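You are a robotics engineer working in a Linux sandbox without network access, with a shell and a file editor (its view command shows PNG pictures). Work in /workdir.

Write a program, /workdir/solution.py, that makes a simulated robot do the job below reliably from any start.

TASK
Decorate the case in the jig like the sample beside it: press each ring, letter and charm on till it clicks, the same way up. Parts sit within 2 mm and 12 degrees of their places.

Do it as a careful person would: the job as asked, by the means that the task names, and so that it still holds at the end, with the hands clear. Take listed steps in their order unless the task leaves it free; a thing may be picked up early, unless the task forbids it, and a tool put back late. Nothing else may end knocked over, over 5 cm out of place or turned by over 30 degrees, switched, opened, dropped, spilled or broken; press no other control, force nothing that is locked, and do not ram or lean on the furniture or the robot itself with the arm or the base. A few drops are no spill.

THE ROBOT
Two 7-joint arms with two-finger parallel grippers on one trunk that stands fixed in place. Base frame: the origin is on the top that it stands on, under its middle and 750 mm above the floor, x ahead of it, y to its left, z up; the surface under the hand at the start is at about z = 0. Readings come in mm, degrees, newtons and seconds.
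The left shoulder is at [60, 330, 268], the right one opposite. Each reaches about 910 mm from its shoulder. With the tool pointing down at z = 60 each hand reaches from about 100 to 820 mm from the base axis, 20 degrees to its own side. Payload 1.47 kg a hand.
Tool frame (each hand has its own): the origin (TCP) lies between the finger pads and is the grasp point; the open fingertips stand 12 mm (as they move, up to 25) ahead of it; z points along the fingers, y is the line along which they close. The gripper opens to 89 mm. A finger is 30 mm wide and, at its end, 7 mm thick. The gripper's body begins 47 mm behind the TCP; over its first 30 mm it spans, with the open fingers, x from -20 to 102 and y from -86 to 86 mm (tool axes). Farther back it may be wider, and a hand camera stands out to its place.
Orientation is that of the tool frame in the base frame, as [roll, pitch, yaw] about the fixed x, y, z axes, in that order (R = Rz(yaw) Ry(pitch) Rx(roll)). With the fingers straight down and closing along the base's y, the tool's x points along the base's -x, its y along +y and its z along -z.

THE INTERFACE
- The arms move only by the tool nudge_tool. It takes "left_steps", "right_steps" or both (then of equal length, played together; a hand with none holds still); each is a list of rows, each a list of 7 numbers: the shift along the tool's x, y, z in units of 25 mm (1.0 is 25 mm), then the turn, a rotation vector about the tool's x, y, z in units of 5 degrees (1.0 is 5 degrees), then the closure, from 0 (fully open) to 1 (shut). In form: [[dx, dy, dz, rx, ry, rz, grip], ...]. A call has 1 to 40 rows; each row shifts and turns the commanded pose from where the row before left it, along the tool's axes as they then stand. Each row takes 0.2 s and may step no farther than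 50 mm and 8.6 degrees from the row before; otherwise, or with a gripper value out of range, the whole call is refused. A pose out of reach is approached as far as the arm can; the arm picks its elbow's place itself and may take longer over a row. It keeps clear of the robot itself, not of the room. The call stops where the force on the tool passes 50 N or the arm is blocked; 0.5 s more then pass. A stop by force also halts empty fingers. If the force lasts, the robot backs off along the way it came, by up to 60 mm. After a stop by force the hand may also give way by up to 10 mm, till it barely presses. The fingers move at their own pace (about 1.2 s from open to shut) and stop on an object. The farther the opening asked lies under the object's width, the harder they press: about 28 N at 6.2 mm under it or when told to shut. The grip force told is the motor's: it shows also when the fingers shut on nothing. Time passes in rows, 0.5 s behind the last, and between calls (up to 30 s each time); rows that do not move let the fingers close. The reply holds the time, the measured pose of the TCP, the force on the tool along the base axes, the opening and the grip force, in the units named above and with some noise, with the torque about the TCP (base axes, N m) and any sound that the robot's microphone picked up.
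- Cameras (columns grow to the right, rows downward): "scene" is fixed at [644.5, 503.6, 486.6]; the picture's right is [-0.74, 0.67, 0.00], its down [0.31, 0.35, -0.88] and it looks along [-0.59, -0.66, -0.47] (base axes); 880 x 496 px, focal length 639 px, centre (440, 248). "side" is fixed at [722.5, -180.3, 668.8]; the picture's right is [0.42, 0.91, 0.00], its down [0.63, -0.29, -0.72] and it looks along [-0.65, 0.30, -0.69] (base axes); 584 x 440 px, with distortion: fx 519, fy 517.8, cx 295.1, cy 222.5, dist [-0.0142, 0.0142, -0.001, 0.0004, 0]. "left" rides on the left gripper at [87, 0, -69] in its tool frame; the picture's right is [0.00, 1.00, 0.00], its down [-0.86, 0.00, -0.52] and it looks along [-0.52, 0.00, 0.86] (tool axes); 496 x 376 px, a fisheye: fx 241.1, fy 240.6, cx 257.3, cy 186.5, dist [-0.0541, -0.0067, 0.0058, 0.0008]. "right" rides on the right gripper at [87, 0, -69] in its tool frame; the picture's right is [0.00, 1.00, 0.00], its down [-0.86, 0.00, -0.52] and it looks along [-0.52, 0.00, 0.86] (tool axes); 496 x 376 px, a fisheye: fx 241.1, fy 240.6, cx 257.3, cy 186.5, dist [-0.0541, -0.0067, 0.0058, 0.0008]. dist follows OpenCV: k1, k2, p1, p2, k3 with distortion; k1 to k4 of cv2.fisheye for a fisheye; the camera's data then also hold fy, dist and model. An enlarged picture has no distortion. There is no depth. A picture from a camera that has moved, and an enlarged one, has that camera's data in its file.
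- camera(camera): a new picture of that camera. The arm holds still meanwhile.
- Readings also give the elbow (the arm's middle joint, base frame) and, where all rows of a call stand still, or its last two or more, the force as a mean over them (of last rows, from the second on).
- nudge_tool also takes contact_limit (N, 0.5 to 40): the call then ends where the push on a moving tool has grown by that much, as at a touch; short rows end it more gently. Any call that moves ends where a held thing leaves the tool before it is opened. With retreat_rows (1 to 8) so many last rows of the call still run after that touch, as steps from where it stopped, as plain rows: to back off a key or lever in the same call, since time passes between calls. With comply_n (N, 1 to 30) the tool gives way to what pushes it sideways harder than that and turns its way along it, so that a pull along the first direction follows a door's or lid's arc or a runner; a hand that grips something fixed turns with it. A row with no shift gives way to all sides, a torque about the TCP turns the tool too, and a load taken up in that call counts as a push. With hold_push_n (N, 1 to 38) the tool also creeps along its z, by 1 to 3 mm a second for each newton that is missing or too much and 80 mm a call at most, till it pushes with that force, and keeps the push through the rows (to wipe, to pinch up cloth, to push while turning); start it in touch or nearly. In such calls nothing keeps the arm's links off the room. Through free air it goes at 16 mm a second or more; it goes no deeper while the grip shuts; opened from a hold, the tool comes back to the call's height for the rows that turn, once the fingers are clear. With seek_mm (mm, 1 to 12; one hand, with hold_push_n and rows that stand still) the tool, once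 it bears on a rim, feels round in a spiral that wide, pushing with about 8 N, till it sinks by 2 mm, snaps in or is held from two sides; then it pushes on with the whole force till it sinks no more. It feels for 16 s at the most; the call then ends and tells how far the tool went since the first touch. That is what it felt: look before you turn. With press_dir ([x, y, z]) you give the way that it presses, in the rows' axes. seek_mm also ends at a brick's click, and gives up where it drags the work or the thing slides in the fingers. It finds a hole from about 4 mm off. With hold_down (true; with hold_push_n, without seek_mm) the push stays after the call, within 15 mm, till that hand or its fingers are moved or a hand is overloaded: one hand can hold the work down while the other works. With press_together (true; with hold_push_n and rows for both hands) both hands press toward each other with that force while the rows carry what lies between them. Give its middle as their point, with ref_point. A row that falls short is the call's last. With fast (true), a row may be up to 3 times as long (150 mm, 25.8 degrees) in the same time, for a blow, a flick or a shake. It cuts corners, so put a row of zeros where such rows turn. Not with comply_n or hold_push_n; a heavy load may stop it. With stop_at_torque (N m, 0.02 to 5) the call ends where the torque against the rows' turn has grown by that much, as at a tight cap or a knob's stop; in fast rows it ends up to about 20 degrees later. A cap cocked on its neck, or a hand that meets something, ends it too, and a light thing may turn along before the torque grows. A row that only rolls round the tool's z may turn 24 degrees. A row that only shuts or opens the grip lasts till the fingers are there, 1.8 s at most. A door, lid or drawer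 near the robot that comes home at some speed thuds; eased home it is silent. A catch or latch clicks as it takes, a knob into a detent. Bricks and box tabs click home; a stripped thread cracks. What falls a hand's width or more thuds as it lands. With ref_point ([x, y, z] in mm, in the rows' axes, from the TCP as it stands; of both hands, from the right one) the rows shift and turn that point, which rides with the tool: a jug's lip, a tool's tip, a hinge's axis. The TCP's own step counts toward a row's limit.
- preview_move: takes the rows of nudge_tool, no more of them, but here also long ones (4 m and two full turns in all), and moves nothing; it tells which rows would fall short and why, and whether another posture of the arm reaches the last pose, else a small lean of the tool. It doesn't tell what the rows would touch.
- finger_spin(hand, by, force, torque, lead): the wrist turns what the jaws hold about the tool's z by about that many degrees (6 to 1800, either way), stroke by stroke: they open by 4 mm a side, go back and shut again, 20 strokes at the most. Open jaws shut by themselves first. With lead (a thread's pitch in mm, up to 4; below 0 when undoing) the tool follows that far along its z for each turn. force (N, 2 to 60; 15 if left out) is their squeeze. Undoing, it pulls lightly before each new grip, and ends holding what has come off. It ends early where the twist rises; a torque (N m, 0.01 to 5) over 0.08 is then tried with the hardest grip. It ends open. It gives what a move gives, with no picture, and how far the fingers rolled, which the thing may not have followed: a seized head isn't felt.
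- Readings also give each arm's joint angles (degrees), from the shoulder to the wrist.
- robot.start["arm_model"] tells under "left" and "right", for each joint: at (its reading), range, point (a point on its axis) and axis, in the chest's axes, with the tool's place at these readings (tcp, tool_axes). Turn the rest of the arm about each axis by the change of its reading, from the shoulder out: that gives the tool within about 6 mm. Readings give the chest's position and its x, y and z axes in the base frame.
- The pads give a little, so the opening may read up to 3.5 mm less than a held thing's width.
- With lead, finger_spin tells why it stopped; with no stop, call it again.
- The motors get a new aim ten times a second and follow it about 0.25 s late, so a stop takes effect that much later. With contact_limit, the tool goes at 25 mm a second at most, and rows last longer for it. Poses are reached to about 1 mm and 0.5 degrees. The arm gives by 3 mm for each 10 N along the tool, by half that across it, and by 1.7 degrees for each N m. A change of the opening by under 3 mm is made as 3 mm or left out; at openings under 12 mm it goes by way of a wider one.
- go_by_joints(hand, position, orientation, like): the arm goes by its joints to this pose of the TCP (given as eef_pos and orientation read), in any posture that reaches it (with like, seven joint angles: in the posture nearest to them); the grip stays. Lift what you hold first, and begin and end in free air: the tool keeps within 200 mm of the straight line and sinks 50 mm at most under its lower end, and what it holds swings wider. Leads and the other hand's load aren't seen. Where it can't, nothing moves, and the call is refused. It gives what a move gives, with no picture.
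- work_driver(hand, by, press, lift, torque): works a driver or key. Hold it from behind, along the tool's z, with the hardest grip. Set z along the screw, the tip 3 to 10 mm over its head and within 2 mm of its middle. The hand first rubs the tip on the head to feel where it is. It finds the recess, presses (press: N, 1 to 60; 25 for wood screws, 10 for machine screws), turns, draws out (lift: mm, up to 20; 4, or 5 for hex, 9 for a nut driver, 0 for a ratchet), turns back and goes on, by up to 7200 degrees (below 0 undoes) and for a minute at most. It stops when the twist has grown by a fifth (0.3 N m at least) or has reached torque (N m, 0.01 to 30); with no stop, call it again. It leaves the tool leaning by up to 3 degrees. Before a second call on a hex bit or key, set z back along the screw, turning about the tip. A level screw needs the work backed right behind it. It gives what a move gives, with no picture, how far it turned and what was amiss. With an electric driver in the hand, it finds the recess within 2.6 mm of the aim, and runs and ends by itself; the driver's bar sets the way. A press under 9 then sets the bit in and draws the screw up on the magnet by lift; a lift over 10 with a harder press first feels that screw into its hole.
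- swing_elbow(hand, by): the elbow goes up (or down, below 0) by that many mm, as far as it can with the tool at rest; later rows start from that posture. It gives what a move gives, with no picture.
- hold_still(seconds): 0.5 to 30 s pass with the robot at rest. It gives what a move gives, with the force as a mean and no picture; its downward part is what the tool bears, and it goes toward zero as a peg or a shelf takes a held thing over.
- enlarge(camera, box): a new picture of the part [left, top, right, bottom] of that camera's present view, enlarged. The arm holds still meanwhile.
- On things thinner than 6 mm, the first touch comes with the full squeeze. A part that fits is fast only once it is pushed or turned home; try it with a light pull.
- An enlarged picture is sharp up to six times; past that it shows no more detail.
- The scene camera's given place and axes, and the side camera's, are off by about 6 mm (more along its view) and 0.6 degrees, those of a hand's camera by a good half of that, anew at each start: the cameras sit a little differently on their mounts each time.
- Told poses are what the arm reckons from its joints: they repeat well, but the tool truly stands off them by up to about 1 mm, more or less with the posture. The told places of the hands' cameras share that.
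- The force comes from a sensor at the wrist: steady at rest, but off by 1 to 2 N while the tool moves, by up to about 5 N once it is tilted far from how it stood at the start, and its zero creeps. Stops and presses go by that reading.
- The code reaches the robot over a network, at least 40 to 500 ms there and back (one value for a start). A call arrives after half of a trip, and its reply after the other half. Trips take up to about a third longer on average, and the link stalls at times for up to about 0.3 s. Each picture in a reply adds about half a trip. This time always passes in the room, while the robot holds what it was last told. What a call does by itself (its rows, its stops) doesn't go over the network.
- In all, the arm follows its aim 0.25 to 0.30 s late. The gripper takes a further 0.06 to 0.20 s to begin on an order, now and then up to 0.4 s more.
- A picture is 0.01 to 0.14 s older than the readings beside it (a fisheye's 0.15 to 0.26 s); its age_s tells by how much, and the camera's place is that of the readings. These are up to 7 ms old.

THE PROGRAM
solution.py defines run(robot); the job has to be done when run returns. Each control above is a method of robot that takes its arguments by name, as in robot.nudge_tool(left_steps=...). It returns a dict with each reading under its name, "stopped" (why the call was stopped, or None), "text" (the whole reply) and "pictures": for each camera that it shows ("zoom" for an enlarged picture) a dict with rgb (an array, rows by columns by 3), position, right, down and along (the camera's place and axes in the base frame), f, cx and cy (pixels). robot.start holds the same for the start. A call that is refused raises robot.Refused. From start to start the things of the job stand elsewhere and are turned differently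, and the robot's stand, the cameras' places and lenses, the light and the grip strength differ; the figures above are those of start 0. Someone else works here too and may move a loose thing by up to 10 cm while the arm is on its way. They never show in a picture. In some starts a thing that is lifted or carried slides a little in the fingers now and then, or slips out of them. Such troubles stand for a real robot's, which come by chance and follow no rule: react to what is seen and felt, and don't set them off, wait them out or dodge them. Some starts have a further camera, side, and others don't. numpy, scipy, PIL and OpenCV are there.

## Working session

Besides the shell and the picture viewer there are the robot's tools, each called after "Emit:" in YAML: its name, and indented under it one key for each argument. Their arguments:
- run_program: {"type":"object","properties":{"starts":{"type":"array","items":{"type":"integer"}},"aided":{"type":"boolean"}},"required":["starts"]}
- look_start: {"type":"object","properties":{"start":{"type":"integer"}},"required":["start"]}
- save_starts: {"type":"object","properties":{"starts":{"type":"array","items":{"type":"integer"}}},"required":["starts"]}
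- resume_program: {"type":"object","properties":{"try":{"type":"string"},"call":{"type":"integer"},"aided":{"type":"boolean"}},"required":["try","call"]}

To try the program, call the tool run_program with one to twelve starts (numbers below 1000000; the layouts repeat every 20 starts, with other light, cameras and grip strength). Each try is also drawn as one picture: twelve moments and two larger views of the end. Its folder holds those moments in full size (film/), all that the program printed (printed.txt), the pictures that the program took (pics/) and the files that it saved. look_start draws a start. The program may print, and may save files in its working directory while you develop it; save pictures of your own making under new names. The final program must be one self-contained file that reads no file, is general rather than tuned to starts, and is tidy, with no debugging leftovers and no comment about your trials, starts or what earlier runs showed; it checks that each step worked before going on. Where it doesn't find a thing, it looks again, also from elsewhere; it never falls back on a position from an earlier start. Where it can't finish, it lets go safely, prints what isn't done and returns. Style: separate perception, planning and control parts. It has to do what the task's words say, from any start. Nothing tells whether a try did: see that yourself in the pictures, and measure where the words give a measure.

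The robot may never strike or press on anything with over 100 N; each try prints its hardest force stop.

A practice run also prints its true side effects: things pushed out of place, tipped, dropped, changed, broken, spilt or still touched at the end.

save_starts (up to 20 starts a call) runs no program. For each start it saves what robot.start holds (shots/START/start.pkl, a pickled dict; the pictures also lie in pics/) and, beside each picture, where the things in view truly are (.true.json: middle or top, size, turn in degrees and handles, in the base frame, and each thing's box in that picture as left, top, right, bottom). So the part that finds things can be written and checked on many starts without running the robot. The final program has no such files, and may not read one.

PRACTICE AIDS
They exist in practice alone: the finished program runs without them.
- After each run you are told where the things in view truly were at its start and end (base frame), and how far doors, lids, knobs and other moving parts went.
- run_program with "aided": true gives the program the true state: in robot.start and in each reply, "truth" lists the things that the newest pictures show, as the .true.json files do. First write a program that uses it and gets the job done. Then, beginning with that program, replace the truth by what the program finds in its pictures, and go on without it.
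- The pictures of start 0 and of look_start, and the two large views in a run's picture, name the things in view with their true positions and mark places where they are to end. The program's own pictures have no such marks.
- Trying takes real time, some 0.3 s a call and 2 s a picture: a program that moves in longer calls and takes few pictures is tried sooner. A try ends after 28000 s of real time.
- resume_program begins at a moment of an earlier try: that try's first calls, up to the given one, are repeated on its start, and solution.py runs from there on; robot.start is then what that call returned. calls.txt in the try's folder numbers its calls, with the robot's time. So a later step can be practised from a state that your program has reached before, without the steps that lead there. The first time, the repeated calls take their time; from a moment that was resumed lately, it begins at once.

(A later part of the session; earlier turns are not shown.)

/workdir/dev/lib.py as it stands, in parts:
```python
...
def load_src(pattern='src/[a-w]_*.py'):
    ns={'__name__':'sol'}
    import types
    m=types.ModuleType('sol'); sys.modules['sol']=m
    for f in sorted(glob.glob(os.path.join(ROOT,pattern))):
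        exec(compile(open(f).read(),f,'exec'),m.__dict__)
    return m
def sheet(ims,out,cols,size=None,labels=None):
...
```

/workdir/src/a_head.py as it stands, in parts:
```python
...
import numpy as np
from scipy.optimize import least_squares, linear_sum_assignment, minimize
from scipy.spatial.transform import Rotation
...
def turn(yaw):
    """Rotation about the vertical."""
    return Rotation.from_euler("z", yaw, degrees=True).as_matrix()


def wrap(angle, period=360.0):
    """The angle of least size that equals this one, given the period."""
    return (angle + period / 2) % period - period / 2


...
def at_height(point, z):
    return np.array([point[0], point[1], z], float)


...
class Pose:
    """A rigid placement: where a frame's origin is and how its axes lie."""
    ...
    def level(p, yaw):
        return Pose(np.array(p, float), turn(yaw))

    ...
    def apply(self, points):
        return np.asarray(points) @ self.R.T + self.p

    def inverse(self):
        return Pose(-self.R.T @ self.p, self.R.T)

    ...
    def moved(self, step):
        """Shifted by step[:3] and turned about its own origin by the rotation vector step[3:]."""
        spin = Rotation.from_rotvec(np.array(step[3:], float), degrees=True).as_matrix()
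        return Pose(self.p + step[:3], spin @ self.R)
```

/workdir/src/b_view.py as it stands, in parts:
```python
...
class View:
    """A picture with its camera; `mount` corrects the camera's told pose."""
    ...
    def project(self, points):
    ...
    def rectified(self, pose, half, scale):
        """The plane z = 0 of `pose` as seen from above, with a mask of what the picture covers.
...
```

```bash
cd /workdir && cat dev/lib.py dev/mont.py dev/collect.py && cat shots/0/pics/*scene.true.json | head -c 5000
```

```text
import glob, pickle, sys, os
ROOT='/workdir'
def load_src(pattern='src/[a-w]_*.py'):
    ns={'__name__':'sol'}
    import types
    m=types.ModuleType('sol'); sys.modules['sol']=m
    for f in sorted(glob.glob(os.path.join(ROOT,pattern))):
        exec(compile(open(f).read(),f,'exec'),m.__dict__)
    return m
def sheet(ims,out,cols,size=None,labels=None):
    import cv2, numpy as np
    if size: ims=[cv2.resize(i,(size,int(size*i.shape[0]/i.shape[1])),interpolation=cv2.INTER_AREA) for i in ims]
    h=max(i.shape[0] for i in ims); w=max(i.shape[1] for i in ims)
    W=np.zeros((h*((len(ims)+cols-1)//cols),w*cols,3),np.uint8)
    for k,i in enumerate(ims):
        y,x=h*(k//cols),w*(k%cols); W[y:y+i.shape[0],x:x+i.shape[1]]=i
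        if labels: cv2.putText(W,labels[k],(x+3,y+14),0,0.45,(255,255,0),1)
    cv2.imwrite(out,W[...,::-1])
import sys
from PIL import Image
def mont(files,out,cols,scale=1.0):
    ims=[Image.open(f).convert('RGB') for f in files]
    w=max(i.width for i in ims); h=max(i.height for i in ims)
    rows=(len(ims)+cols-1)//cols
    W=Image.new('RGB',(w*cols,h*rows))
    for k,i in enumerate(ims): W.paste(i,(w*(k%cols),h*(k//cols)))
    if scale!=1: W=W.resize((int(W.width*scale),int(W.height*scale)),Image.LANCZOS)
    W.save(out)
if __name__=='__main__':
    mont(sys.argv[4:],sys.argv[1],int(sys.argv[2]),float(sys.argv[3]))
import pickle
def run(robot):
    arms={h:Arm(robot,h) for h in HANDS}
    T=robot.start['truth']
    hold=[t for t in T if t['name']=='finger ring holder'][0]['centre']
    jig=np.array([hold[0]+50,hold[1]-133,30.]); sample=jig+[0,-207,-14]
    parts=[t for t in T if 'yaw' in t and 'case' not in t['name']]
    out=[]
    def snap(a,tag,p,r):
        v=a.look(p,r); out.append(dict(tag=tag,hand=a.hand,p=np.array(p),tool=(a.tool.p,a.tool.R),pic=dict(rgb=v.rgb,position=v.told.p,right=v.told.R[:,0],down=v.told.R[:,1],along=v.told.R[:,2],f=v.focal[0],cx=v.centre[0]+.5,cy=v.centre[1]+.5)))
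    def mv(a,p,yaw,**k):
        a.move(p,yaw,**k); e=a.tool.p-p
        J=a.reading[a.hand+'_joint angles']
        if np.abs(e).max()>1.2: print(a.hand,np.round(p),yaw,'err',e.round(1),'J7',J[6],'pred',round(a.wrist_sense*a.wrist_angle(np.array(p),yaw)),'strain',round(a.strain(np.array(p),yaw),2))
    def park(a):
        s=np.sign(a.shoulder[1]); mv(a,at_height(a.tool.p,300),a.yaw); mv(a,[313,s*448,300],180)
    def over(a,p,z,yaws,off=87):
        c=[(at_height(p,z)+turn(y)@[off,0,0],y) for y in yaws]
        q,y=min(c,key=lambda c:a.strain(*c)); mv(a,q,y)
    for a in arms.values():
        s=np.sign(a.shoulder[1]); mv(a,[313,s*448,300],a.yaw+s*0)
    for a in arms.values(): park(a)
    for h in ('right','left'):
        a=arms[h]; s=np.sign(a.shoulder[1])
        mv(a,at_height(jig,250),180)
        for y in (180,s*90,0,-s*90):
            q=at_height(jig,170)+turn(y)@[60,0,0]
            if a.strain(q,y)>1: continue
            mv(a,q,y)
            for dx in (-38,38): snap(a,f'jig_top{y}',jig+[dx,0,0],48)
            q=at_height(jig,90)+turn(y)@[35,0,0]
            if a.strain(q,y)>1: continue
            mv(a,q,y)
            snap(a,f'jig_low{y}',jig,55)
            mv(a,at_height(q,120),y)
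        if h=='right':
            mv(a,at_height(a.tool.p,170),a.yaw)
            over(a,sample,170,(0,90,180,-90),70)
            for dx in (-38,38): snap(a,'sample',sample+[dx,0,0],48)
            snap(a,'sample_all',sample,100)
            for dy in (-105,105):
                over(a,jig+[-20,dy,0],230,(0,90,180,-90),70)
                snap(a,'survey',jig+[-20,dy,0],115)
                for t in parts:
                    if (t['centre'][1]-jig[1])*dy>0: snap(a,'top '+t['name'],t['centre'],20)
        for t in sorted(parts,key=lambda t:t['centre'][:2]):
            c=np.array(t['centre'])
            if min(arms.values(),key=lambda b:b.strain(c,np.sign(b.shoulder[1])*90)) is not a: continue
            y=180 if ('lens' in t['name'] or 'flower' in t['name']) else s*90
            mv(a,at_height(c,80),y,opening=40)
            snap(a,'obl '+t['name'],c,22)
        park(a)
    pickle.dump(dict(views=out,jig=jig,sample=sample),open('views.pkl','wb'))
{"time_s": 0.0, "things": [{"name": "lens ring", "centre": [321.0, 145.0, 29.0], "size": [18.0, 18.0, 6.0], "yaw": -90.0, "tilt": 0, "foot_top_z": [26.0, 32.0], "box": [433, 410, 450, 426]}, {"name": "lens ring", "centre": [271.0, 95.0, 29.0], "size": [18.0, 18.0, 6.0], "yaw": -90.0, "tilt": 0, "foot_top_z": [26.0, 32.0], "box": [438, 366, 453, 380]}, {"name": "lens ring", "centre": [371.0, -69.0, 29.0], "size": [18.0, 18.0, 6.0], "yaw": -90.0, "tilt": 0, "foot_top_z": [26.0, 32.0], "box": [284, 337, 300, 349]}, {"name": "star charm", "centre": [222.0, -69.0, 30.0], "size": [21.0, 20.0, 8.0], "yaw": -90.0, "tilt": 0, "foot_top_z": [26.0, 34.0], "box": [385, 291, 400, 302]}, {"name": "gem charm", "centre": [371.0, 145.0, 30.0], "size": [17.0, 17.0, 8.0], "yaw": -90.0, "tilt": 0, "foot_top_z": [26.0, 34.0], "box": [394, 434,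 412, 449]}, {"name": "red letter tile", "centre": [271.0, -117.0, 30.0], "size": [15.0, 15.0, 8.0], "yaw": -90.0, "tilt": 0, "foot_top_z": [26.0, 34.0], "box": [332, 290, 348, 302]}, {"name": "yellow letter tile", "centre": [221.0, 145.0, 30.0], "size": [15.0, 15.0, 8.0], "yaw": -90.0, "tilt": 0, "foot_top_z": [26.0, 34.0], "box": [500, 367, 518, 383]}, {"name": "yellow letter tile", "centre": [321.0, -117.0, 30.0], "size": [15.0, 15.0, 8.0], "yaw": -90.0, "tilt": 0, "foot_top_z": [26.0, 34.0], "box": [299, 304, 315, 316]}, {"name": "blue letter tile", "centre": [371.0, 95.0, 30.0], "size": [15.0, 15.0, 8.0], "yaw": -90.0, "tilt": 0, "foot_top_z": [26.0, 34.0], "box": [363, 405, 383, 423]}, {"name": "blue letter tile", "centre": [271.0, -69.0, 30.0], "size": [15.0, 15.0, 8.0], "yaw": -90.0, "tilt": 0, "foot_top_z": [26.0, 34.0], "box": [353, 305, 369, 318]}, {"name": "green letter tile", "centre": [321.0, 95.0, 30.0], "size": [15.0, 15.0, 8.0], "yaw": -90.0, "tilt": 0, "foot_top_z": [26.0, 34.0], "box": [401, 384, 420, 401]}, {"name": "orange letter tile", "centre": [371.0, -117.0, 30.0], "size": [15.0, 15.0, 8.0], "yaw": -90.0, "tilt": 0, "foot_top_z": [26.0, 34.0], "box": [264, 318, 281, 332]}, {"name": "heart charm", "centre": [220.0, -117.0, 30.0], "size": [19.0, 17.0, 8.0], "yaw": -90.0, "tilt": 0, "foot_top_z": [26.0, 34.0], "box": [363, 279, 376, 287]}, {"name": "finger ring holder", "centre": [271.0, 145.0, 30.0], "size": [27.0, 27.0, 8.0], "yaw": -90.0, "tilt": 0, "foot_top_z": [26.0, 34.0], "box": [464, 384, 489, 406]}, {"name": "flower charm", "centre": [321.0, -69.0, 30.0], "size": [17.0, 19.0, 8.0], "yaw": -90.0, "tilt": 0, "foot_top_z": [26.0, 34.0], "box": [320, 319, 334, 331]}, {"name": "sample case", "centre": [321.0, -195.0, 15.0], "size": [80.0, 164.0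, 18.0], "yaw": -90.0, "tilt": 0, "foot_top_z": [6.0, 24.0], "box": [213, 264, 342, 333]}]}
```

View /workdir/start0/pics/000_scene.png

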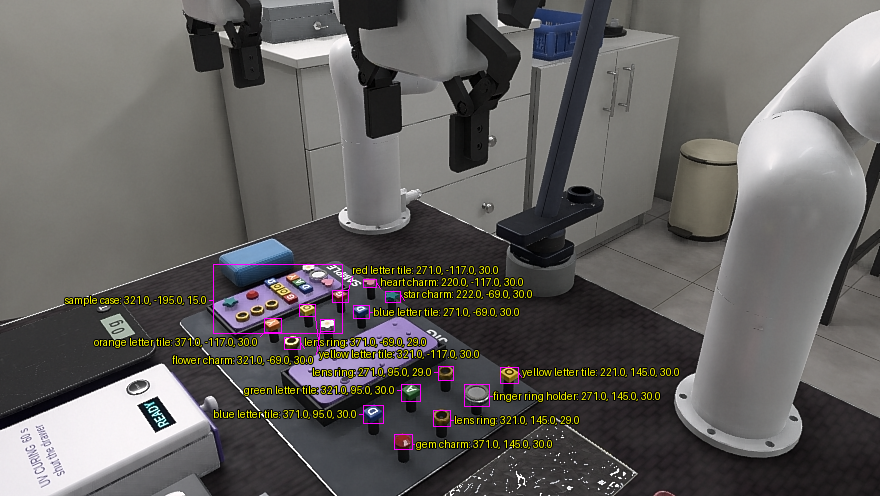

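```bash
cd /workdir && python3 - <<'E'
import sys; sys.path.insert(0,'dev')
import lib,pickle,numpy as np
ims=[];lab=[]
for s in (0,2,3,14,17,9):
    st=pickle.load(open(f'shots/{s}/start.pkl','rb'))
    for h in ('left','right'):
        ims.append(st['pictures'][h]['rgb']); lab.append(f'{s} {h}')
    print(s,list(st['pictures']), st['left_eef_pos'],st['right_eef_pos'],st['left_orientation'])
lib.sheet(ims,'pics/s.png',4,labels=lab)
E
```

```text
0 ['scene', 'right', 'left', 'side'] [354.7, 165.5, 339.4] [358.4, -156.9, 338.0] [180.0, 0.0, 179.9]
2 ['scene', 'right', 'left', 'side'] [386.3, -68.1, 366.9] [439.6, -465.8, 284.3] [-180.0, 0.1, -179.9]
3 ['scene', 'right', 'left', 'side'] [384.9, -68.9, 333.5] [385.3, -450.0, 314.2] [180.0, 0.0, 180.0]
14 ['scene', 'right', 'left', 'side'] [403.3, 227.0, 277.9] [445.6, -125.2, 272.6] [-180.0, 0.0, 180.0]
17 ['scene', 'right', 'left', 'side'] [462.4, -19.3, 333.9] [396.1, -435.1, 274.1] [179.9, 0.0, 180.0]
9 ['scene', 'right', 'left', 'side'] [436.8, 152.6, 277.9] [421.8, -190.4, 299.6] [180.0, 0.0, 180.0]
```

View /workdir/pics/s.png

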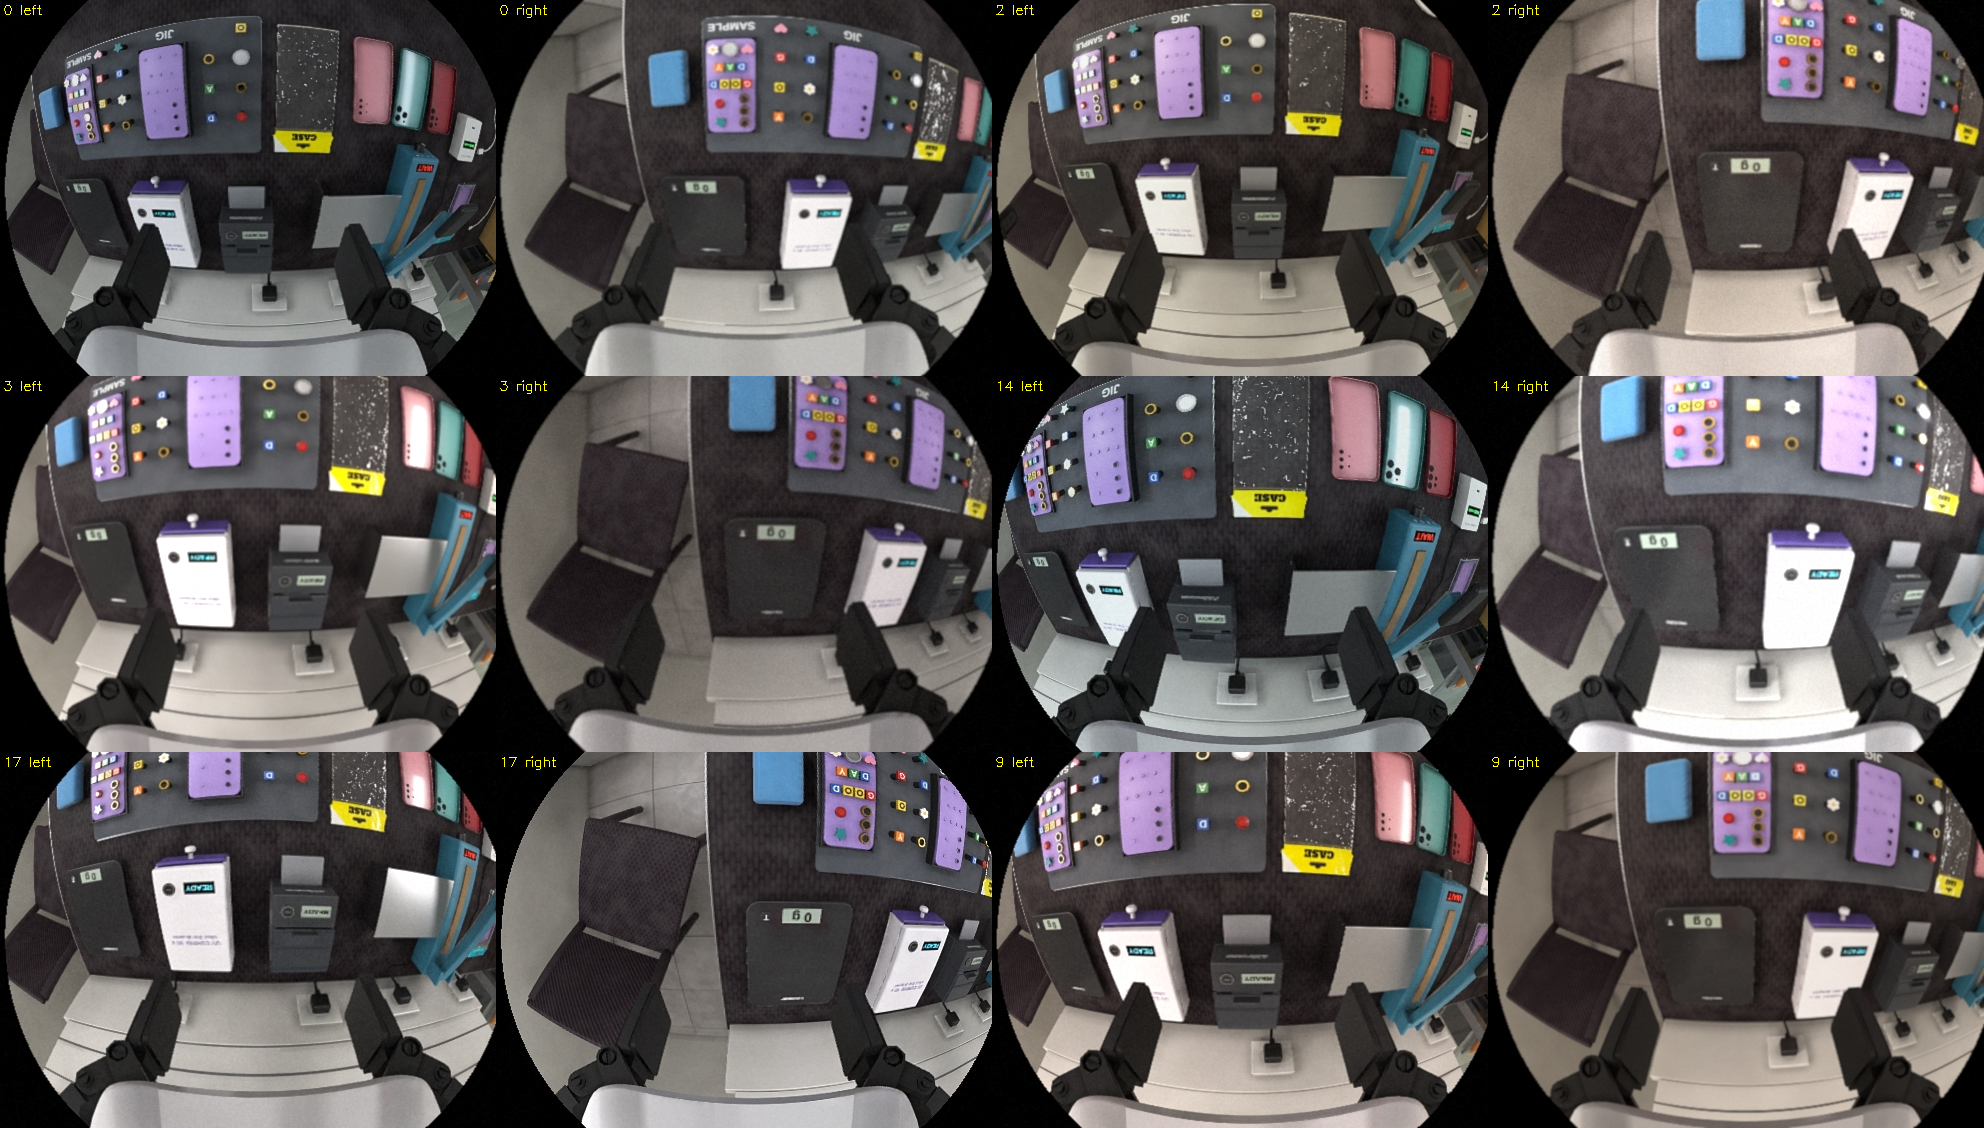

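```bash
cd /workdir && python3 - <<'E'
import sys; sys.path.insert(0,'dev')
import lib,pickle,numpy as np
for s in (2,14):
    d=pickle.load(open(f'runs/008_start{s}/views.pkl','rb'))
    print([(i,v['hand'][0],v['tag']) for i,v in enumerate(d['views'])])
    V=[v for v in d['views'] if v['tag'].startswith(('jig','sample','survey'))]
    V=V[:4]+[v for v in V if v['tag'].startswith(('sample','survey'))]
    lib.sheet([v['pic']['rgb'] for v in V[:8]],f'pics/s{s}.png',4,labels=[v['tag'] for v in V[:8]])
E
```

```text
[(0, 'r', 'jig_top180'), (1, 'r', 'jig_top180'), (2, 'r', 'jig_low180'), (3, 'r', 'jig_top-90.0'), (4, 'r', 'jig_top-90.0'), (5, 'r', 'jig_low-90.0'), (6, 'r', 'jig_top0'), (7, 'r', 'jig_top0'), (8, 'r', 'jig_low0'), (9, 'r', 'jig_top90.0'), (10, 'r', 'jig_top90.0'), (11, 'r', 'jig_low90.0'), (12, 'r', 'sample'), (13, 'r', 'sample'), (14, 'r', 'sample_all'), (15, 'r', 'survey'), (16, 'r', 'top lens ring'), (17, 'r', 'top star charm'), (18, 'r', 'top red letter tile'), (19, 'r', 'top yellow letter tile'), (20, 'r', 'top blue letter tile'), (21, 'r', 'top orange letter tile'), (22, 'r', 'top heart charm'), (23, 'r', 'top flower charm'), (24, 'r', 'survey'), (25, 'r', 'top lens ring'), (26, 'r', 'top lens ring'), (27, 'r', 'top gem charm'), (28, 'r', 'top yellow letter tile'), (29, 'r', 'top blue letter tile'), (30, 'r', 'top green letter tile'), (31, 'r', 'top finger ring holder'), (32, 'r', 'obl heart charm'), (33, 'r', 'obl red letter tile'), (34, 'r', 'obl blue letter tile'), (35, 'r', 'obl yellow letter tile'), (36, 'r', 'obl flower charm'), (37, 'r', 'obl green letter tile'), (38, 'r', 'obl orange letter tile'), (39, 'r', 'obl lens ring'), (40, 'r', 'obl blue letter tile'), (41, 'r', 'obl gem charm'), (42, 'l', 'jig_top180'), (43, 'l', 'jig_top180'), (44,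 'l', 'jig_low180'), (45, 'l', 'jig_top90.0'), (46, 'l', 'jig_top90.0'), (47, 'l', 'jig_low90.0'), (48, 'l', 'jig_top0'), (49, 'l', 'jig_top0'), (50, 'l', 'jig_low0'), (51, 'l', 'jig_top-90.0'), (52, 'l', 'jig_top-90.0'), (53, 'l', 'jig_low-90.0'), (54, 'l', 'obl yellow letter tile'), (55, 'l', 'obl star charm'), (56, 'l', 'obl lens ring'), (57, 'l', 'obl finger ring holder'), (58, 'l', 'obl lens ring')]
[(0, 'r', 'jig_top180'), (1, 'r', 'jig_top180'), (2, 'r', 'jig_low180'), (3, 'r', 'jig_top-90.0'), (4, 'r', 'jig_top-90.0'), (5, 'r', 'jig_low-90.0'), (6, 'r', 'jig_top0'), (7, 'r', 'jig_top0'), (8, 'r', 'jig_low0'), (9, 'r', 'jig_top90.0'), (10, 'r', 'jig_top90.0'), (11, 'r', 'jig_low90.0'), (12, 'r', 'sample'), (13, 'r', 'sample'), (14, 'r', 'sample_all'), (15, 'r', 'survey'), (16, 'r', 'top lens ring'), (17, 'r', 'top star charm'), (18, 'r', 'top red letter tile'), (19, 'r', 'top yellow letter tile'), (20, 'r', 'top blue letter tile'), (21, 'r', 'top orange letter tile'), (22, 'r', 'top heart charm'), (23, 'r', 'top flower charm'), (24, 'r', 'survey'), (25, 'r', 'top lens ring'), (26, 'r', 'top lens ring'), (27, 'r', 'top gem charm'), (28, 'r', 'top yellow letter tile'), (29, 'r', 'top blue letter tile'), (30, 'r', 'top green letter tile'), (31, 'r', 'top finger ring holder'), (32, 'r', 'obl yellow letter tile'), (33, 'r', 'obl lens ring'), (34, 'r', 'obl yellow letter tile'), (35, 'r', 'obl flower charm'), (36, 'r', 'obl orange letter tile'), (37, 'r', 'obl lens ring'), (38, 'l', 'jig_top180'), (39, 'l', 'jig_top180'), (40, 'l', 'jig_low180'), (41, 'l', 'jig_top90.0'), (42, 'l', 'jig_top90.0'), (43, 'l', 'jig_low90.0'), (44, 'l', 'jig_top0'), (45, 'l', 'jig_top0'), (46, 'l', 'jig_low0'), (47, 'l', 'jig_top-90.0'), (48, 'l', 'jig_top-90.0'), (49, 'l', 'jig_low-90.0'),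 (50, 'l', 'obl heart charm'), (51, 'l', 'obl star charm'), (52, 'l', 'obl red letter tile'), (53, 'l', 'obl blue letter tile'), (54, 'l', 'obl finger ring holder'), (55, 'l', 'obl green letter tile'), (56, 'l', 'obl lens ring'), (57, 'l', 'obl blue letter tile'), (58, 'l', 'obl gem charm')]
```

View /workdir/pics/s2.png

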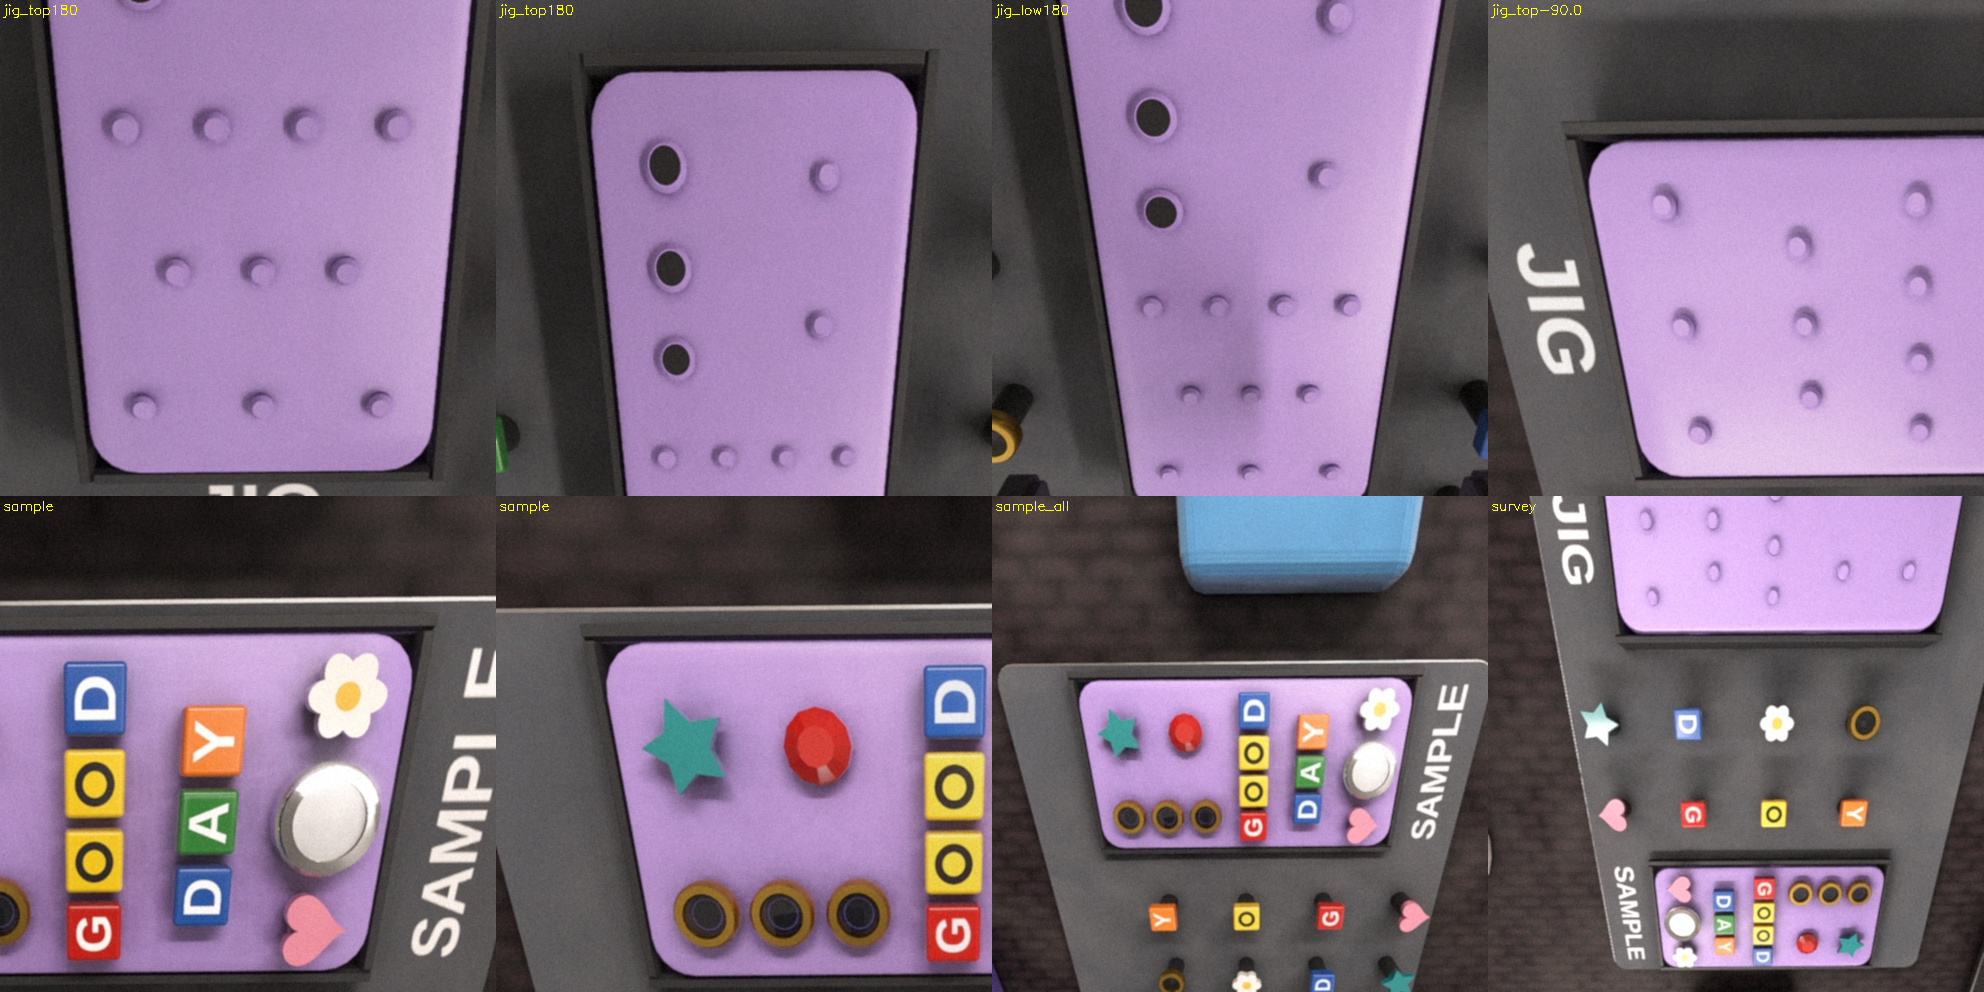

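View /workdir/pics/s14.png

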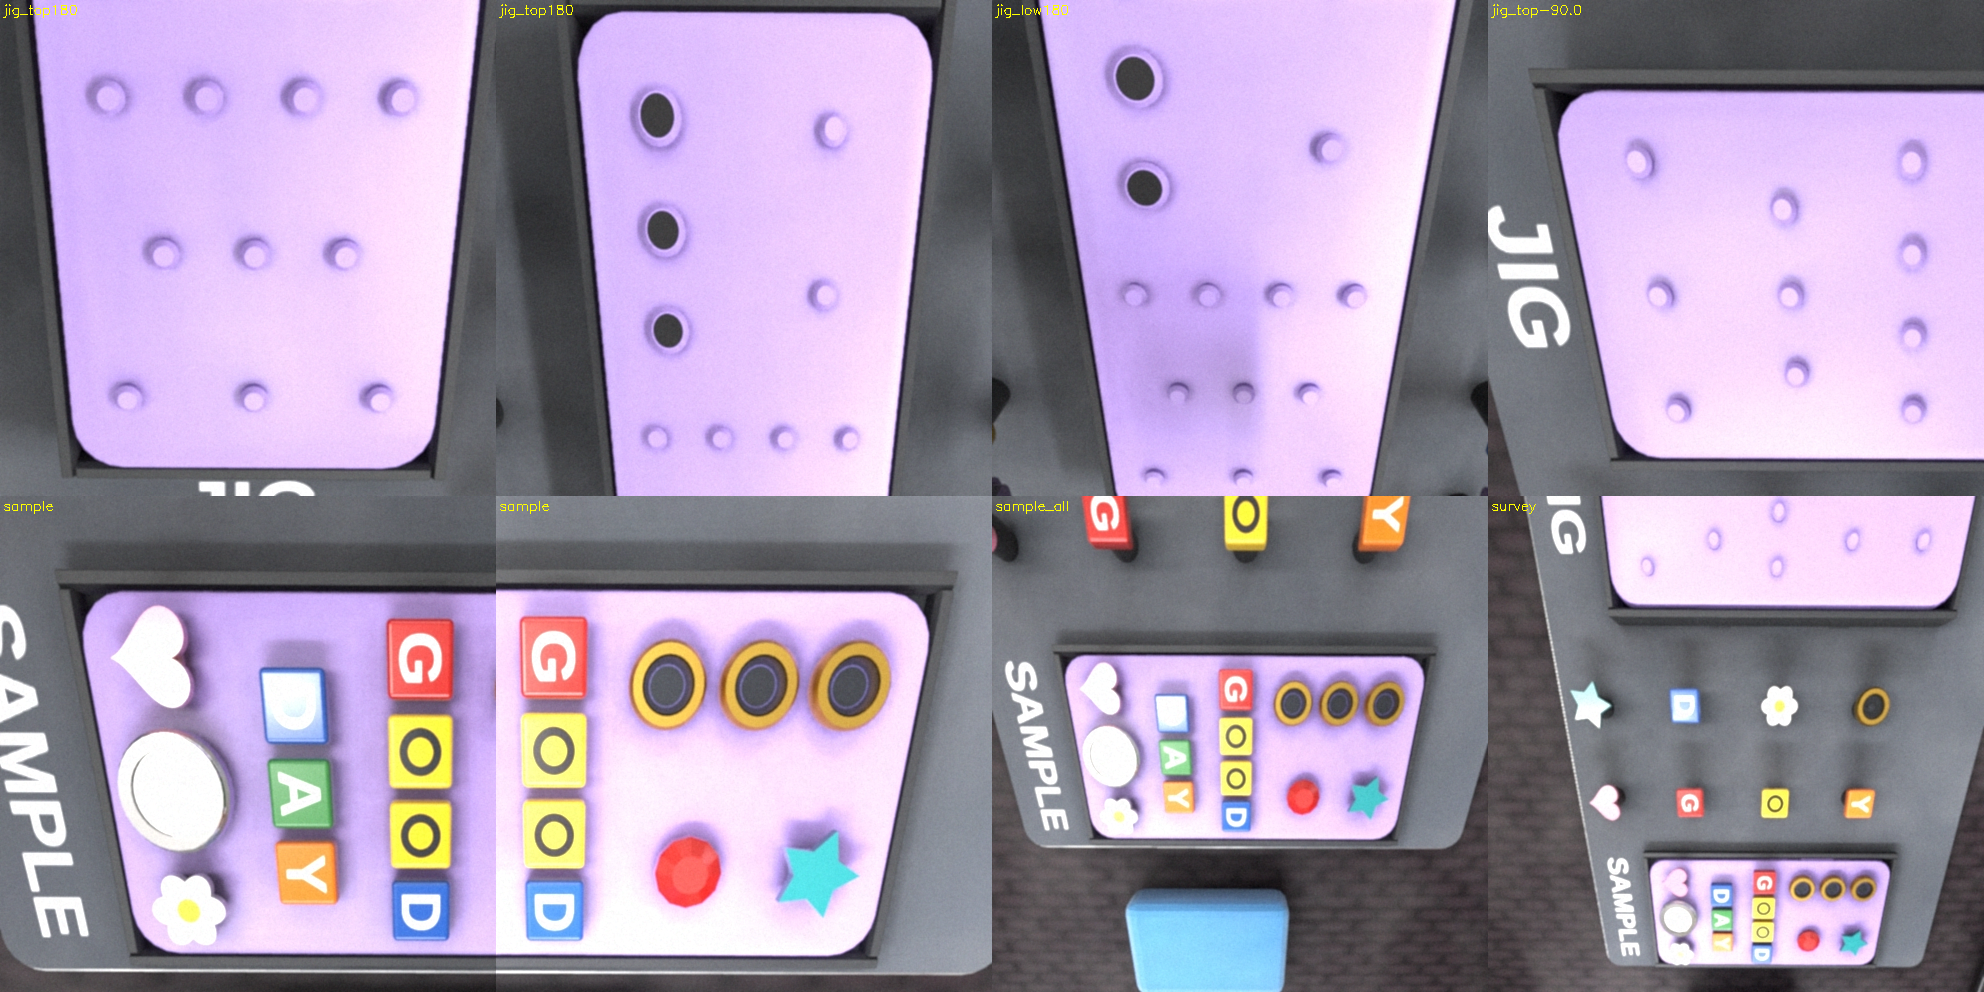

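```bash
cd /workdir && cat > src/c_shapes.py <<'E'


# ---------------------------------------------------------------- perception: shapes

def polygon(radii, corners):
    """Corners at even angles round the origin, their radii taken in turn from `radii`."""
    angles = np.arange(corners) * 2 * np.pi / corners
    return np.resize(radii, corners)[:, None] * np.column_stack([np.cos(angles), np.sin(angles)])


def heart_outline(length, width):
    t = np.linspace(0, 2 * np.pi, 60, endpoint=False)
    curve = np.column_stack([13 * np.cos(t) - 5 * np.cos(2 * t) - 2 * np.cos(3 * t) - np.cos(4 * t), np.sin(t) ** 3])
    low, high = curve.min(axis=0), curve.max(axis=0)
    return (curve - (low + high) / 2) / (high - low) * [length, width]


def flower_outline(radius, petal_radius):
    off_petal = np.radians(wrap(np.arange(72) * 5.0, 60))
    reach = radius - petal_radius
    bulge = np.sqrt(np.maximum(petal_radius ** 2 - (reach * np.sin(off_petal)) ** 2, 0))
    return polygon(reach * np.cos(off_petal) + bulge, 72)


class Shape:
    """An outline lofted through `edges`: (scale, depth below the top), from the middle of the top outward.

    The origin is the middle of the top. A turn by `period` maps the outline onto itself (0: it is round).
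    `grips` are the directions in the shape's own axes along which the fingers can close on it."""

    def __init__(self, name, corners, edges, height, period=0, grips=()):
        self.name, self.edges, self.height, self.period, self.grips = name, edges, height, period, grips
        loop = np.vstack([corners, corners[:1]])
        run = np.concatenate([[0], np.cumsum(np.linalg.norm(np.diff(loop, axis=0), axis=1))])
        marks = np.linspace(0, run[-1], 121)
        points = np.column_stack([np.interp(marks, run, loop[:, axis]) for axis in (0, 1)])
        self.outline = (points[1:] + points[:-1]) / 2
        along = np.diff(points, axis=0)
        self.tangents = along / np.linalg.norm(along, axis=1, keepdims=True)
        self.radius = np.linalg.norm(corners, axis=1).max()

    def visible_edges(self, eye):
        """Points and directions of the edges that are seen from `eye`, all in the shape's axes."""
        outward = self.tangents[:, ::-1] * [1, -1]
        spread = np.sum(outward * self.outline, axis=1)
        points, tangents, above = [], [], (0.0, 0.0)
        for scale, depth in self.edges:
            ring = np.column_stack([self.outline * scale, np.full(len(outward), -depth)])
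            face = np.column_stack([outward * (depth - above[1]), spread * (scale - above[0])])
            seen = np.sum(face * (eye - ring), axis=1) > 0
            points.append(ring[seen])
            tangents.append(np.pad(self.tangents[seen], ((0, 0), (0, 1))))
            above = (scale, depth)
        return np.vstack(points), np.vstack(tangents)


SQUARE = np.array([[1, 1], [-1, 1], [-1, -1], [1, -1]])
STUD = Shape("stud", polygon(2.4, 48), [(1, 0)], 3)
BOSS = Shape("lens boss", polygon(4.15, 48), [(1, 0)], 3)
RING = Shape("ring", polygon(9, 48), [(0.69, 0), (0.92, 0), (1, 0.7), (1, 6)], 6, grips=(0, 90))
PART_SHAPES = (
    RING,
    Shape("letter", 7.5 * SQUARE, [(0.9, 0), (1, 0.8), (1, 8)], 8, 90, (0, 90)),
    Shape("ring holder", polygon(13.5, 48), [(0.7, 0), (0.89, 0), (1, 1.5), (1, 8)], 8, grips=(0, 90)),
    Shape("gem", polygon(8.5, 12), [(0.5, 0), (1, 4), (1, 8)], 8, 30, (15, 105)),
    Shape("star", polygon([11, 5], 10), [(1, 0), (1, 3)], 8, 72, (0, 72, 144)),
    Shape("heart", heart_outline(17, 19), [(1, 0), (1, 3)], 8, 360, (0,)),
    Shape("flower", flower_outline(9.3, 3.3), [(1, 0), (1, 3)], 8, 60, (30, 90, 150)),
)
E
cat > src/d_edges.py <<'E'


# ---------------------------------------------------------------- perception: finding shapes by their edges

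@dataclass
class Sighting:
    """A shape fitted to one picture; `score` runs from 0 to 1."""
    shape: Shape
    pose: Pose
    score: float
    view: View


def edge_field(image, blur):
    """Structure of a colour picture's edges: the gradient's squares xx, xy and yy at each pixel."""
    smooth = cv2.GaussianBlur(image.astype(np.float32), (0, 0), blur)
    gx, gy = cv2.Sobel(smooth, cv2.CV_32F, 1, 0), cv2.Sobel(smooth, cv2.CV_32F, 0, 1)
    return np.dstack([(a * b).sum(axis=2) for a, b in ((gx, gx), (gx, gy), (gy, gy))])


class Patch:
    """A level part of a picture, seen from above, in which shapes are searched for."""

    def __init__(self, view, pose, half, scale):
        self.view, self.pose, self.scale = view, pose, scale
        image, self.covered = view.rectified(pose, half, scale)
        xx, xy, yy = np.moveaxis(edge_field(image, 1.0), 2, 0)
        noise = np.median((xx + yy)[self.covered]) if self.covered.any() else 1.0
        directions = np.dstack([xx - yy, 2 * xy]) / (xx + yy + 6 * noise + 1)[..., None]
        self.directions = (directions * self.covered[..., None]).astype(np.float32)
        self.middle = (np.array(image.shape[1::-1]) - 1) / 2

    def agreement(self, shape, yaw):
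        """For each pixel, how well the edges around it follow the shape's when it stands there."""
        eye = turn(-yaw) @ self.pose.inverse().apply(self.view.camera.p)
        points, tangents = shape.visible_edges(eye)
        points = eye + (points - eye) * eye[2] / (eye[2] - points[:, 2:])
        pixels = np.rint((points @ turn(yaw).T)[:, :2] * self.scale).astype(int)
        doubled = 2 * (np.arctan2(tangents[:, 1], tangents[:, 0]) + np.radians(yaw + 90))
        reach = np.abs(pixels).max()
        kernel = np.zeros((2 * reach + 1, 2 * reach + 1, 2), np.float32)
        np.add.at(kernel, (pixels[:, 1] + reach, pixels[:, 0] + reach),
                  np.column_stack([np.cos(doubled), np.sin(doubled)]) / len(points))
        padded = np.pad(self.directions, ((reach, reach), (reach, reach), (0, 0)))
        return cv2.matchTemplate(padded, kernel, cv2.TM_CCORR)

    def search(self, shape, yaws=None, count=1):
        """The best places for a shape, best first."""
        if yaws is None:
            yaws = np.arange(0, shape.period, 6.0) if shape.period else [0.0]
        maps = np.array([self.agreement(shape, yaw) for yaw in yaws])
        best, found = maps.max(axis=0), []
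        for _ in range(count):
            row, column = np.unravel_index(best.argmax(), best.shape)
            place = at_height(([column, row] - self.middle) / self.scale, 0)
            pose = self.pose @ Pose.level(place, yaws[maps[:, row, column].argmax()])
            found.append(Sighting(shape, pose, float(best[row, column]), self.view))
            cv2.circle(best, (int(column), int(row)), round((shape.radius + 4) * self.scale), -1, -1)
        return found


def refine(sighting, freedom=None):
    """Move a sighting to where its edges fit best; the rows of `freedom` are the steps it may take."""
    shape, view, pose = sighting.shape, sighting.view, sighting.pose
    if freedom is None:
        freedom = np.diag([1.0, 1, 0, 0, 0, 6])[[0, 1, 5] if shape.period else [0, 1]]
    points, tangents = shape.visible_edges(pose.inverse().apply(view.camera.p))
    pixels = view.project(pose.apply(points))
    along = view.project(pose.apply(points + 0.1 * tangents)) - pixels
    nx, ny = (along[:, ::-1] * [1, -1] / np.linalg.norm(along, axis=1, keepdims=True)).T
    across = np.column_stack([nx * nx, 2 * nx * ny, ny * ny])
    pixels_per_mm = view.focal[0] / np.linalg.norm(pose.p - view.camera.p)
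    step = np.zeros(len(freedom))
    for blur in (0.3, 0.12):
        edges = edge_field(view.rgb, max(blur * pixels_per_mm, 0.8))
        noise = np.median(edges[::4, ::4, 0] + edges[::4, ::4, 2]) + 1

        def strengths(step):
            at = view.project(pose.moved(step @ freedom).apply(points))
            sampled = np.column_stack([map_coordinates(edges[..., k], at.T[::-1], order=1) for k in range(3)])
            return np.sum(sampled * across, axis=1) / noise, (sampled[:, 0] + sampled[:, 2]) / noise

        simplex = step + np.vstack([np.zeros(len(step)), np.eye(len(step)) * blur])
        step = minimize(lambda s: -np.mean((np.abs(strengths(s)[0]) + 4) ** 0.25), step, method="Nelder-Mead",
                        options=dict(initial_simplex=simplex, xatol=0.01, fatol=1)).x
    aligned, total = strengths(step)
    return Sighting(shape, pose.moved(step @ freedom), float(np.mean((2 * aligned - total) / (total + 6))), view)


def sight(view, shape, guess, slack, yaws=None):
    """Find a shape within `slack` of a guessed pose, at the guess's height."""
    half = slack + shape.radius + 0.5 * shape.height + 1
    return refine(Patch(view, guess, (half, half), 4.0).search(shape, yaws)[0])


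def triangulate(sightings):
    """The point nearest to all lines of sight, and how far the worst of them passes it."""
    eyes = np.array([s.view.camera.p for s in sightings])
    rays = np.array([s.pose.p for s in sightings]) - eyes
    rays /= np.linalg.norm(rays, axis=1, keepdims=True)
    across = np.eye(3) - rays[:, :, None] * rays[:, None, :]
    point = np.linalg.solve(across.sum(axis=0), np.einsum("nij,nj->i", across, eyes))
    return point, np.linalg.norm(np.einsum("nij,nj->ni", across, point - eyes), axis=1).max()
E
sed -i 's/^from scipy.optimize/from scipy.ndimage import map_coordinates\nfrom scipy.optimize/' src/a_head.py
cat > dev/t1.py <<'E'
import sys; sys.path.insert(0,'dev')
import lib,pickle,numpy as np,time,cv2
S=lib.load_src()
np.set_printoptions(precision=2,suppress=True,linewidth=170)
ST=np.array([(-64,-27),(-64,0),(-64,27),(-33,-18),(-33,0),(-33,18),(-4,-27),(-4,-9),(-4,9),(-4,27),(30,-18),(62,-18),(22,22),(43,22),(64,22)],float)
for s in (2,3,14):
    d=pickle.load(open(f'runs/008_start{s}/views.pkl','rb'))
    for v in d['views']:
        if not v['tag'].startswith('jig') or v['hand']!='right': continue
        view=S.View(v['pic']); t=time.time()
        P=S.Patch(view,S.Pose.level(d['jig']+[0,0,3],0),(90,48),4.0)
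        f=[x for x in P.search(S.STUD,count=13)]
        b=P.search(S.BOSS,count=4)
        print(s,v['tag'],np.array([x.score for x in f]),np.array([x.score for x in b]),round(time.time()-t,2))
E
python3 dev/t1.py
```

```text
2 jig_top180 [0.84 0.76 0.75 0.67 0.59 0.57 0.55 0.53 0.49 0.46 0.39 0.34 0.29] [0.74 0.73 0.72 0.7 ] 0.15
2 jig_top180 [0.83 0.78 0.64 0.6  0.57 0.46 0.43 0.43 0.43 0.39 0.24 0.23 0.23] [0.84 0.83 0.79 0.71] 0.11
2 jig_low180 [0.65 0.61 0.57 0.56 0.54 0.51 0.49 0.48 0.45 0.44 0.44 0.41 0.4 ] [0.83 0.82 0.67 0.66] 0.12
2 jig_top-90.0 [0.79 0.73 0.63 0.58 0.57 0.56 0.54 0.53 0.52 0.46 0.38 0.38 0.36] [0.76 0.73 0.72 0.71] 0.11
2 jig_top-90.0 [0.8  0.78 0.58 0.56 0.54 0.5  0.44 0.43 0.41 0.36 0.3  0.24 0.22] [0.84 0.83 0.81 0.74] 0.12
2 jig_low-90.0 [0.63 0.6  0.6  0.6  0.6  0.58 0.56 0.52 0.51 0.49 0.47 0.45 0.45] [0.85 0.84 0.75 0.71] 0.12
2 jig_top0 [0.84 0.83 0.75 0.71 0.64 0.55 0.55 0.54 0.54 0.43 0.34 0.34 0.29] [0.75 0.74 0.73 0.7 ] 0.11
2 jig_top0 [0.86 0.85 0.83 0.8  0.63 0.49 0.45 0.43 0.43 0.31 0.31 0.25 0.24] [0.88 0.85 0.84 0.78] 0.1
2 jig_low0 [0.85 0.84 0.82 0.75 0.74 0.6  0.57 0.54 0.52 0.49 0.47 0.46 0.36] [0.88 0.82 0.8  0.76] 0.1
2 jig_top90.0 [0.83 0.81 0.81 0.8  0.71 0.7  0.6  0.55 0.47 0.47 0.46 0.4  0.33] [0.75 0.74 0.73 0.71] 0.09
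2 jig_top90.0 [0.85 0.82 0.8  0.73 0.44 0.43 0.42 0.42 0.42 0.35 0.27 0.25 0.23] [0.89 0.85 0.85 0.78] 0.09
2 jig_low90.0 [0.86 0.82 0.81 0.79 0.78 0.76 0.75 0.66 0.62 0.58 0.46 0.46 0.45] [0.88 0.86 0.85 0.73] 0.09
3 jig_top180 [0.85 0.83 0.8  0.77 0.77 0.74 0.7  0.65 0.64 0.63 0.41 0.4  0.39] [0.82 0.81 0.79 0.79] 0.13
3 jig_top180 [0.84 0.75 0.73 0.72 0.62 0.57 0.43 0.41 0.41 0.23 0.22 0.22 0.21] [0.97 0.96 0.95 0.78] 0.11
3 jig_low180 [0.74 0.68 0.65 0.62 0.61 0.52 0.46 0.45 0.44 0.42 0.42 0.4  0.39] [0.97 0.97 0.79 0.75] 0.1
3 jig_top-90.0 [0.85 0.83 0.78 0.75 0.72 0.71 0.71 0.71 0.68 0.65 0.37 0.34 0.27] [0.83 0.82 0.82 0.81] 0.09
3 jig_top-90.0 [0.82 0.79 0.76 0.74 0.67 0.63 0.43 0.41 0.39 0.33 0.31 0.24 0.22] [0.97 0.97 0.96 0.77] 0.09
3 jig_low-90.0 [0.76 0.69 0.69 0.67 0.65 0.64 0.61 0.55 0.5  0.42 0.4  0.38 0.31] [0.97 0.97 0.79 0.78] 0.09
3 jig_top0 [0.8  0.78 0.77 0.74 0.73 0.73 0.7  0.7  0.63 0.59 0.4  0.25 0.23] [0.83 0.77 0.77 0.76] 0.1
3 jig_top0 [0.82 0.81 0.8  0.79 0.75 0.65 0.42 0.41 0.4  0.35 0.29 0.25 0.24] [0.98 0.98 0.97 0.85] 0.09
3 jig_low0 [0.81 0.76 0.76 0.76 0.73 0.67 0.65 0.53 0.53 0.45 0.44 0.43 0.25] [0.98 0.98 0.97 0.81] 0.1
3 jig_top90.0 [0.83 0.82 0.81 0.81 0.77 0.72 0.68 0.67 0.63 0.61 0.48 0.37 0.35] [0.81 0.79 0.78 0.78] 0.09
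3 jig_top90.0 [0.81 0.8  0.79 0.79 0.69 0.6  0.42 0.42 0.41 0.33 0.25 0.24 0.23] [0.97 0.97 0.96 0.8 ] 0.09
3 jig_low90.0 [0.78 0.78 0.77 0.75 0.73 0.72 0.7  0.63 0.55 0.41 0.41 0.41 0.27] [0.98 0.97 0.81 0.77] 0.09
14 jig_top180 [0.9  0.85 0.85 0.81 0.75 0.72 0.71 0.69 0.66 0.62 0.54 0.43 0.35] [0.87 0.85 0.85 0.85] 0.09
14 jig_top180 [0.89 0.86 0.75 0.74 0.68 0.66 0.43 0.43 0.42 0.33 0.32 0.23 0.23] [0.99 0.99 0.98 0.84] 0.08
14 jig_low180 [0.82 0.74 0.66 0.63 0.56 0.53 0.51 0.49 0.47 0.45 0.45 0.42 0.39] [0.99 0.99 0.83 0.8 ] 0.09
14 jig_top-90.0 [0.86 0.86 0.79 0.79 0.78 0.73 0.72 0.7  0.69 0.68 0.53 0.37 0.36] [0.85 0.85 0.84 0.84] 0.09
14 jig_top-90.0 [0.88 0.83 0.83 0.72 0.69 0.69 0.43 0.41 0.41 0.35 0.34 0.24 0.23] [0.99 0.99 0.99 0.83] 0.09
14 jig_low-90.0 [0.85 0.84 0.73 0.72 0.72 0.65 0.62 0.49 0.44 0.41 0.41 0.31 0.26] [0.99 0.99 0.87 0.86] 0.09
14 jig_top0 [0.88 0.87 0.86 0.78 0.78 0.76 0.75 0.72 0.69 0.65 0.37 0.34 0.27] [0.85 0.85 0.84 0.82] 0.09
14 jig_top0 [0.85 0.8  0.8  0.79 0.79 0.65 0.43 0.42 0.41 0.36 0.29 0.26 0.23] [0.99 0.99 0.99 0.86] 0.09
14 jig_low0 [0.85 0.82 0.79 0.78 0.74 0.7  0.58 0.54 0.52 0.51 0.46 0.45 0.29] [0.99 0.99 0.96 0.84] 0.09
14 jig_top90.0 [0.88 0.86 0.85 0.8  0.8  0.76 0.74 0.73 0.7  0.7  0.35 0.34 0.26] [0.85 0.85 0.84 0.83] 0.08
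14 jig_top90.0 [0.85 0.84 0.82 0.8  0.71 0.63 0.45 0.44 0.43 0.37 0.28 0.24 0.24] [0.99 0.99 0.99 0.85] 0.09
14 jig_low90.0 [0.83 0.83 0.82 0.8  0.77 0.76 0.74 0.69 0.46 0.44 0.42 0.41 0.37] [0.99 0.99 0.85 0.85] 0.09
```

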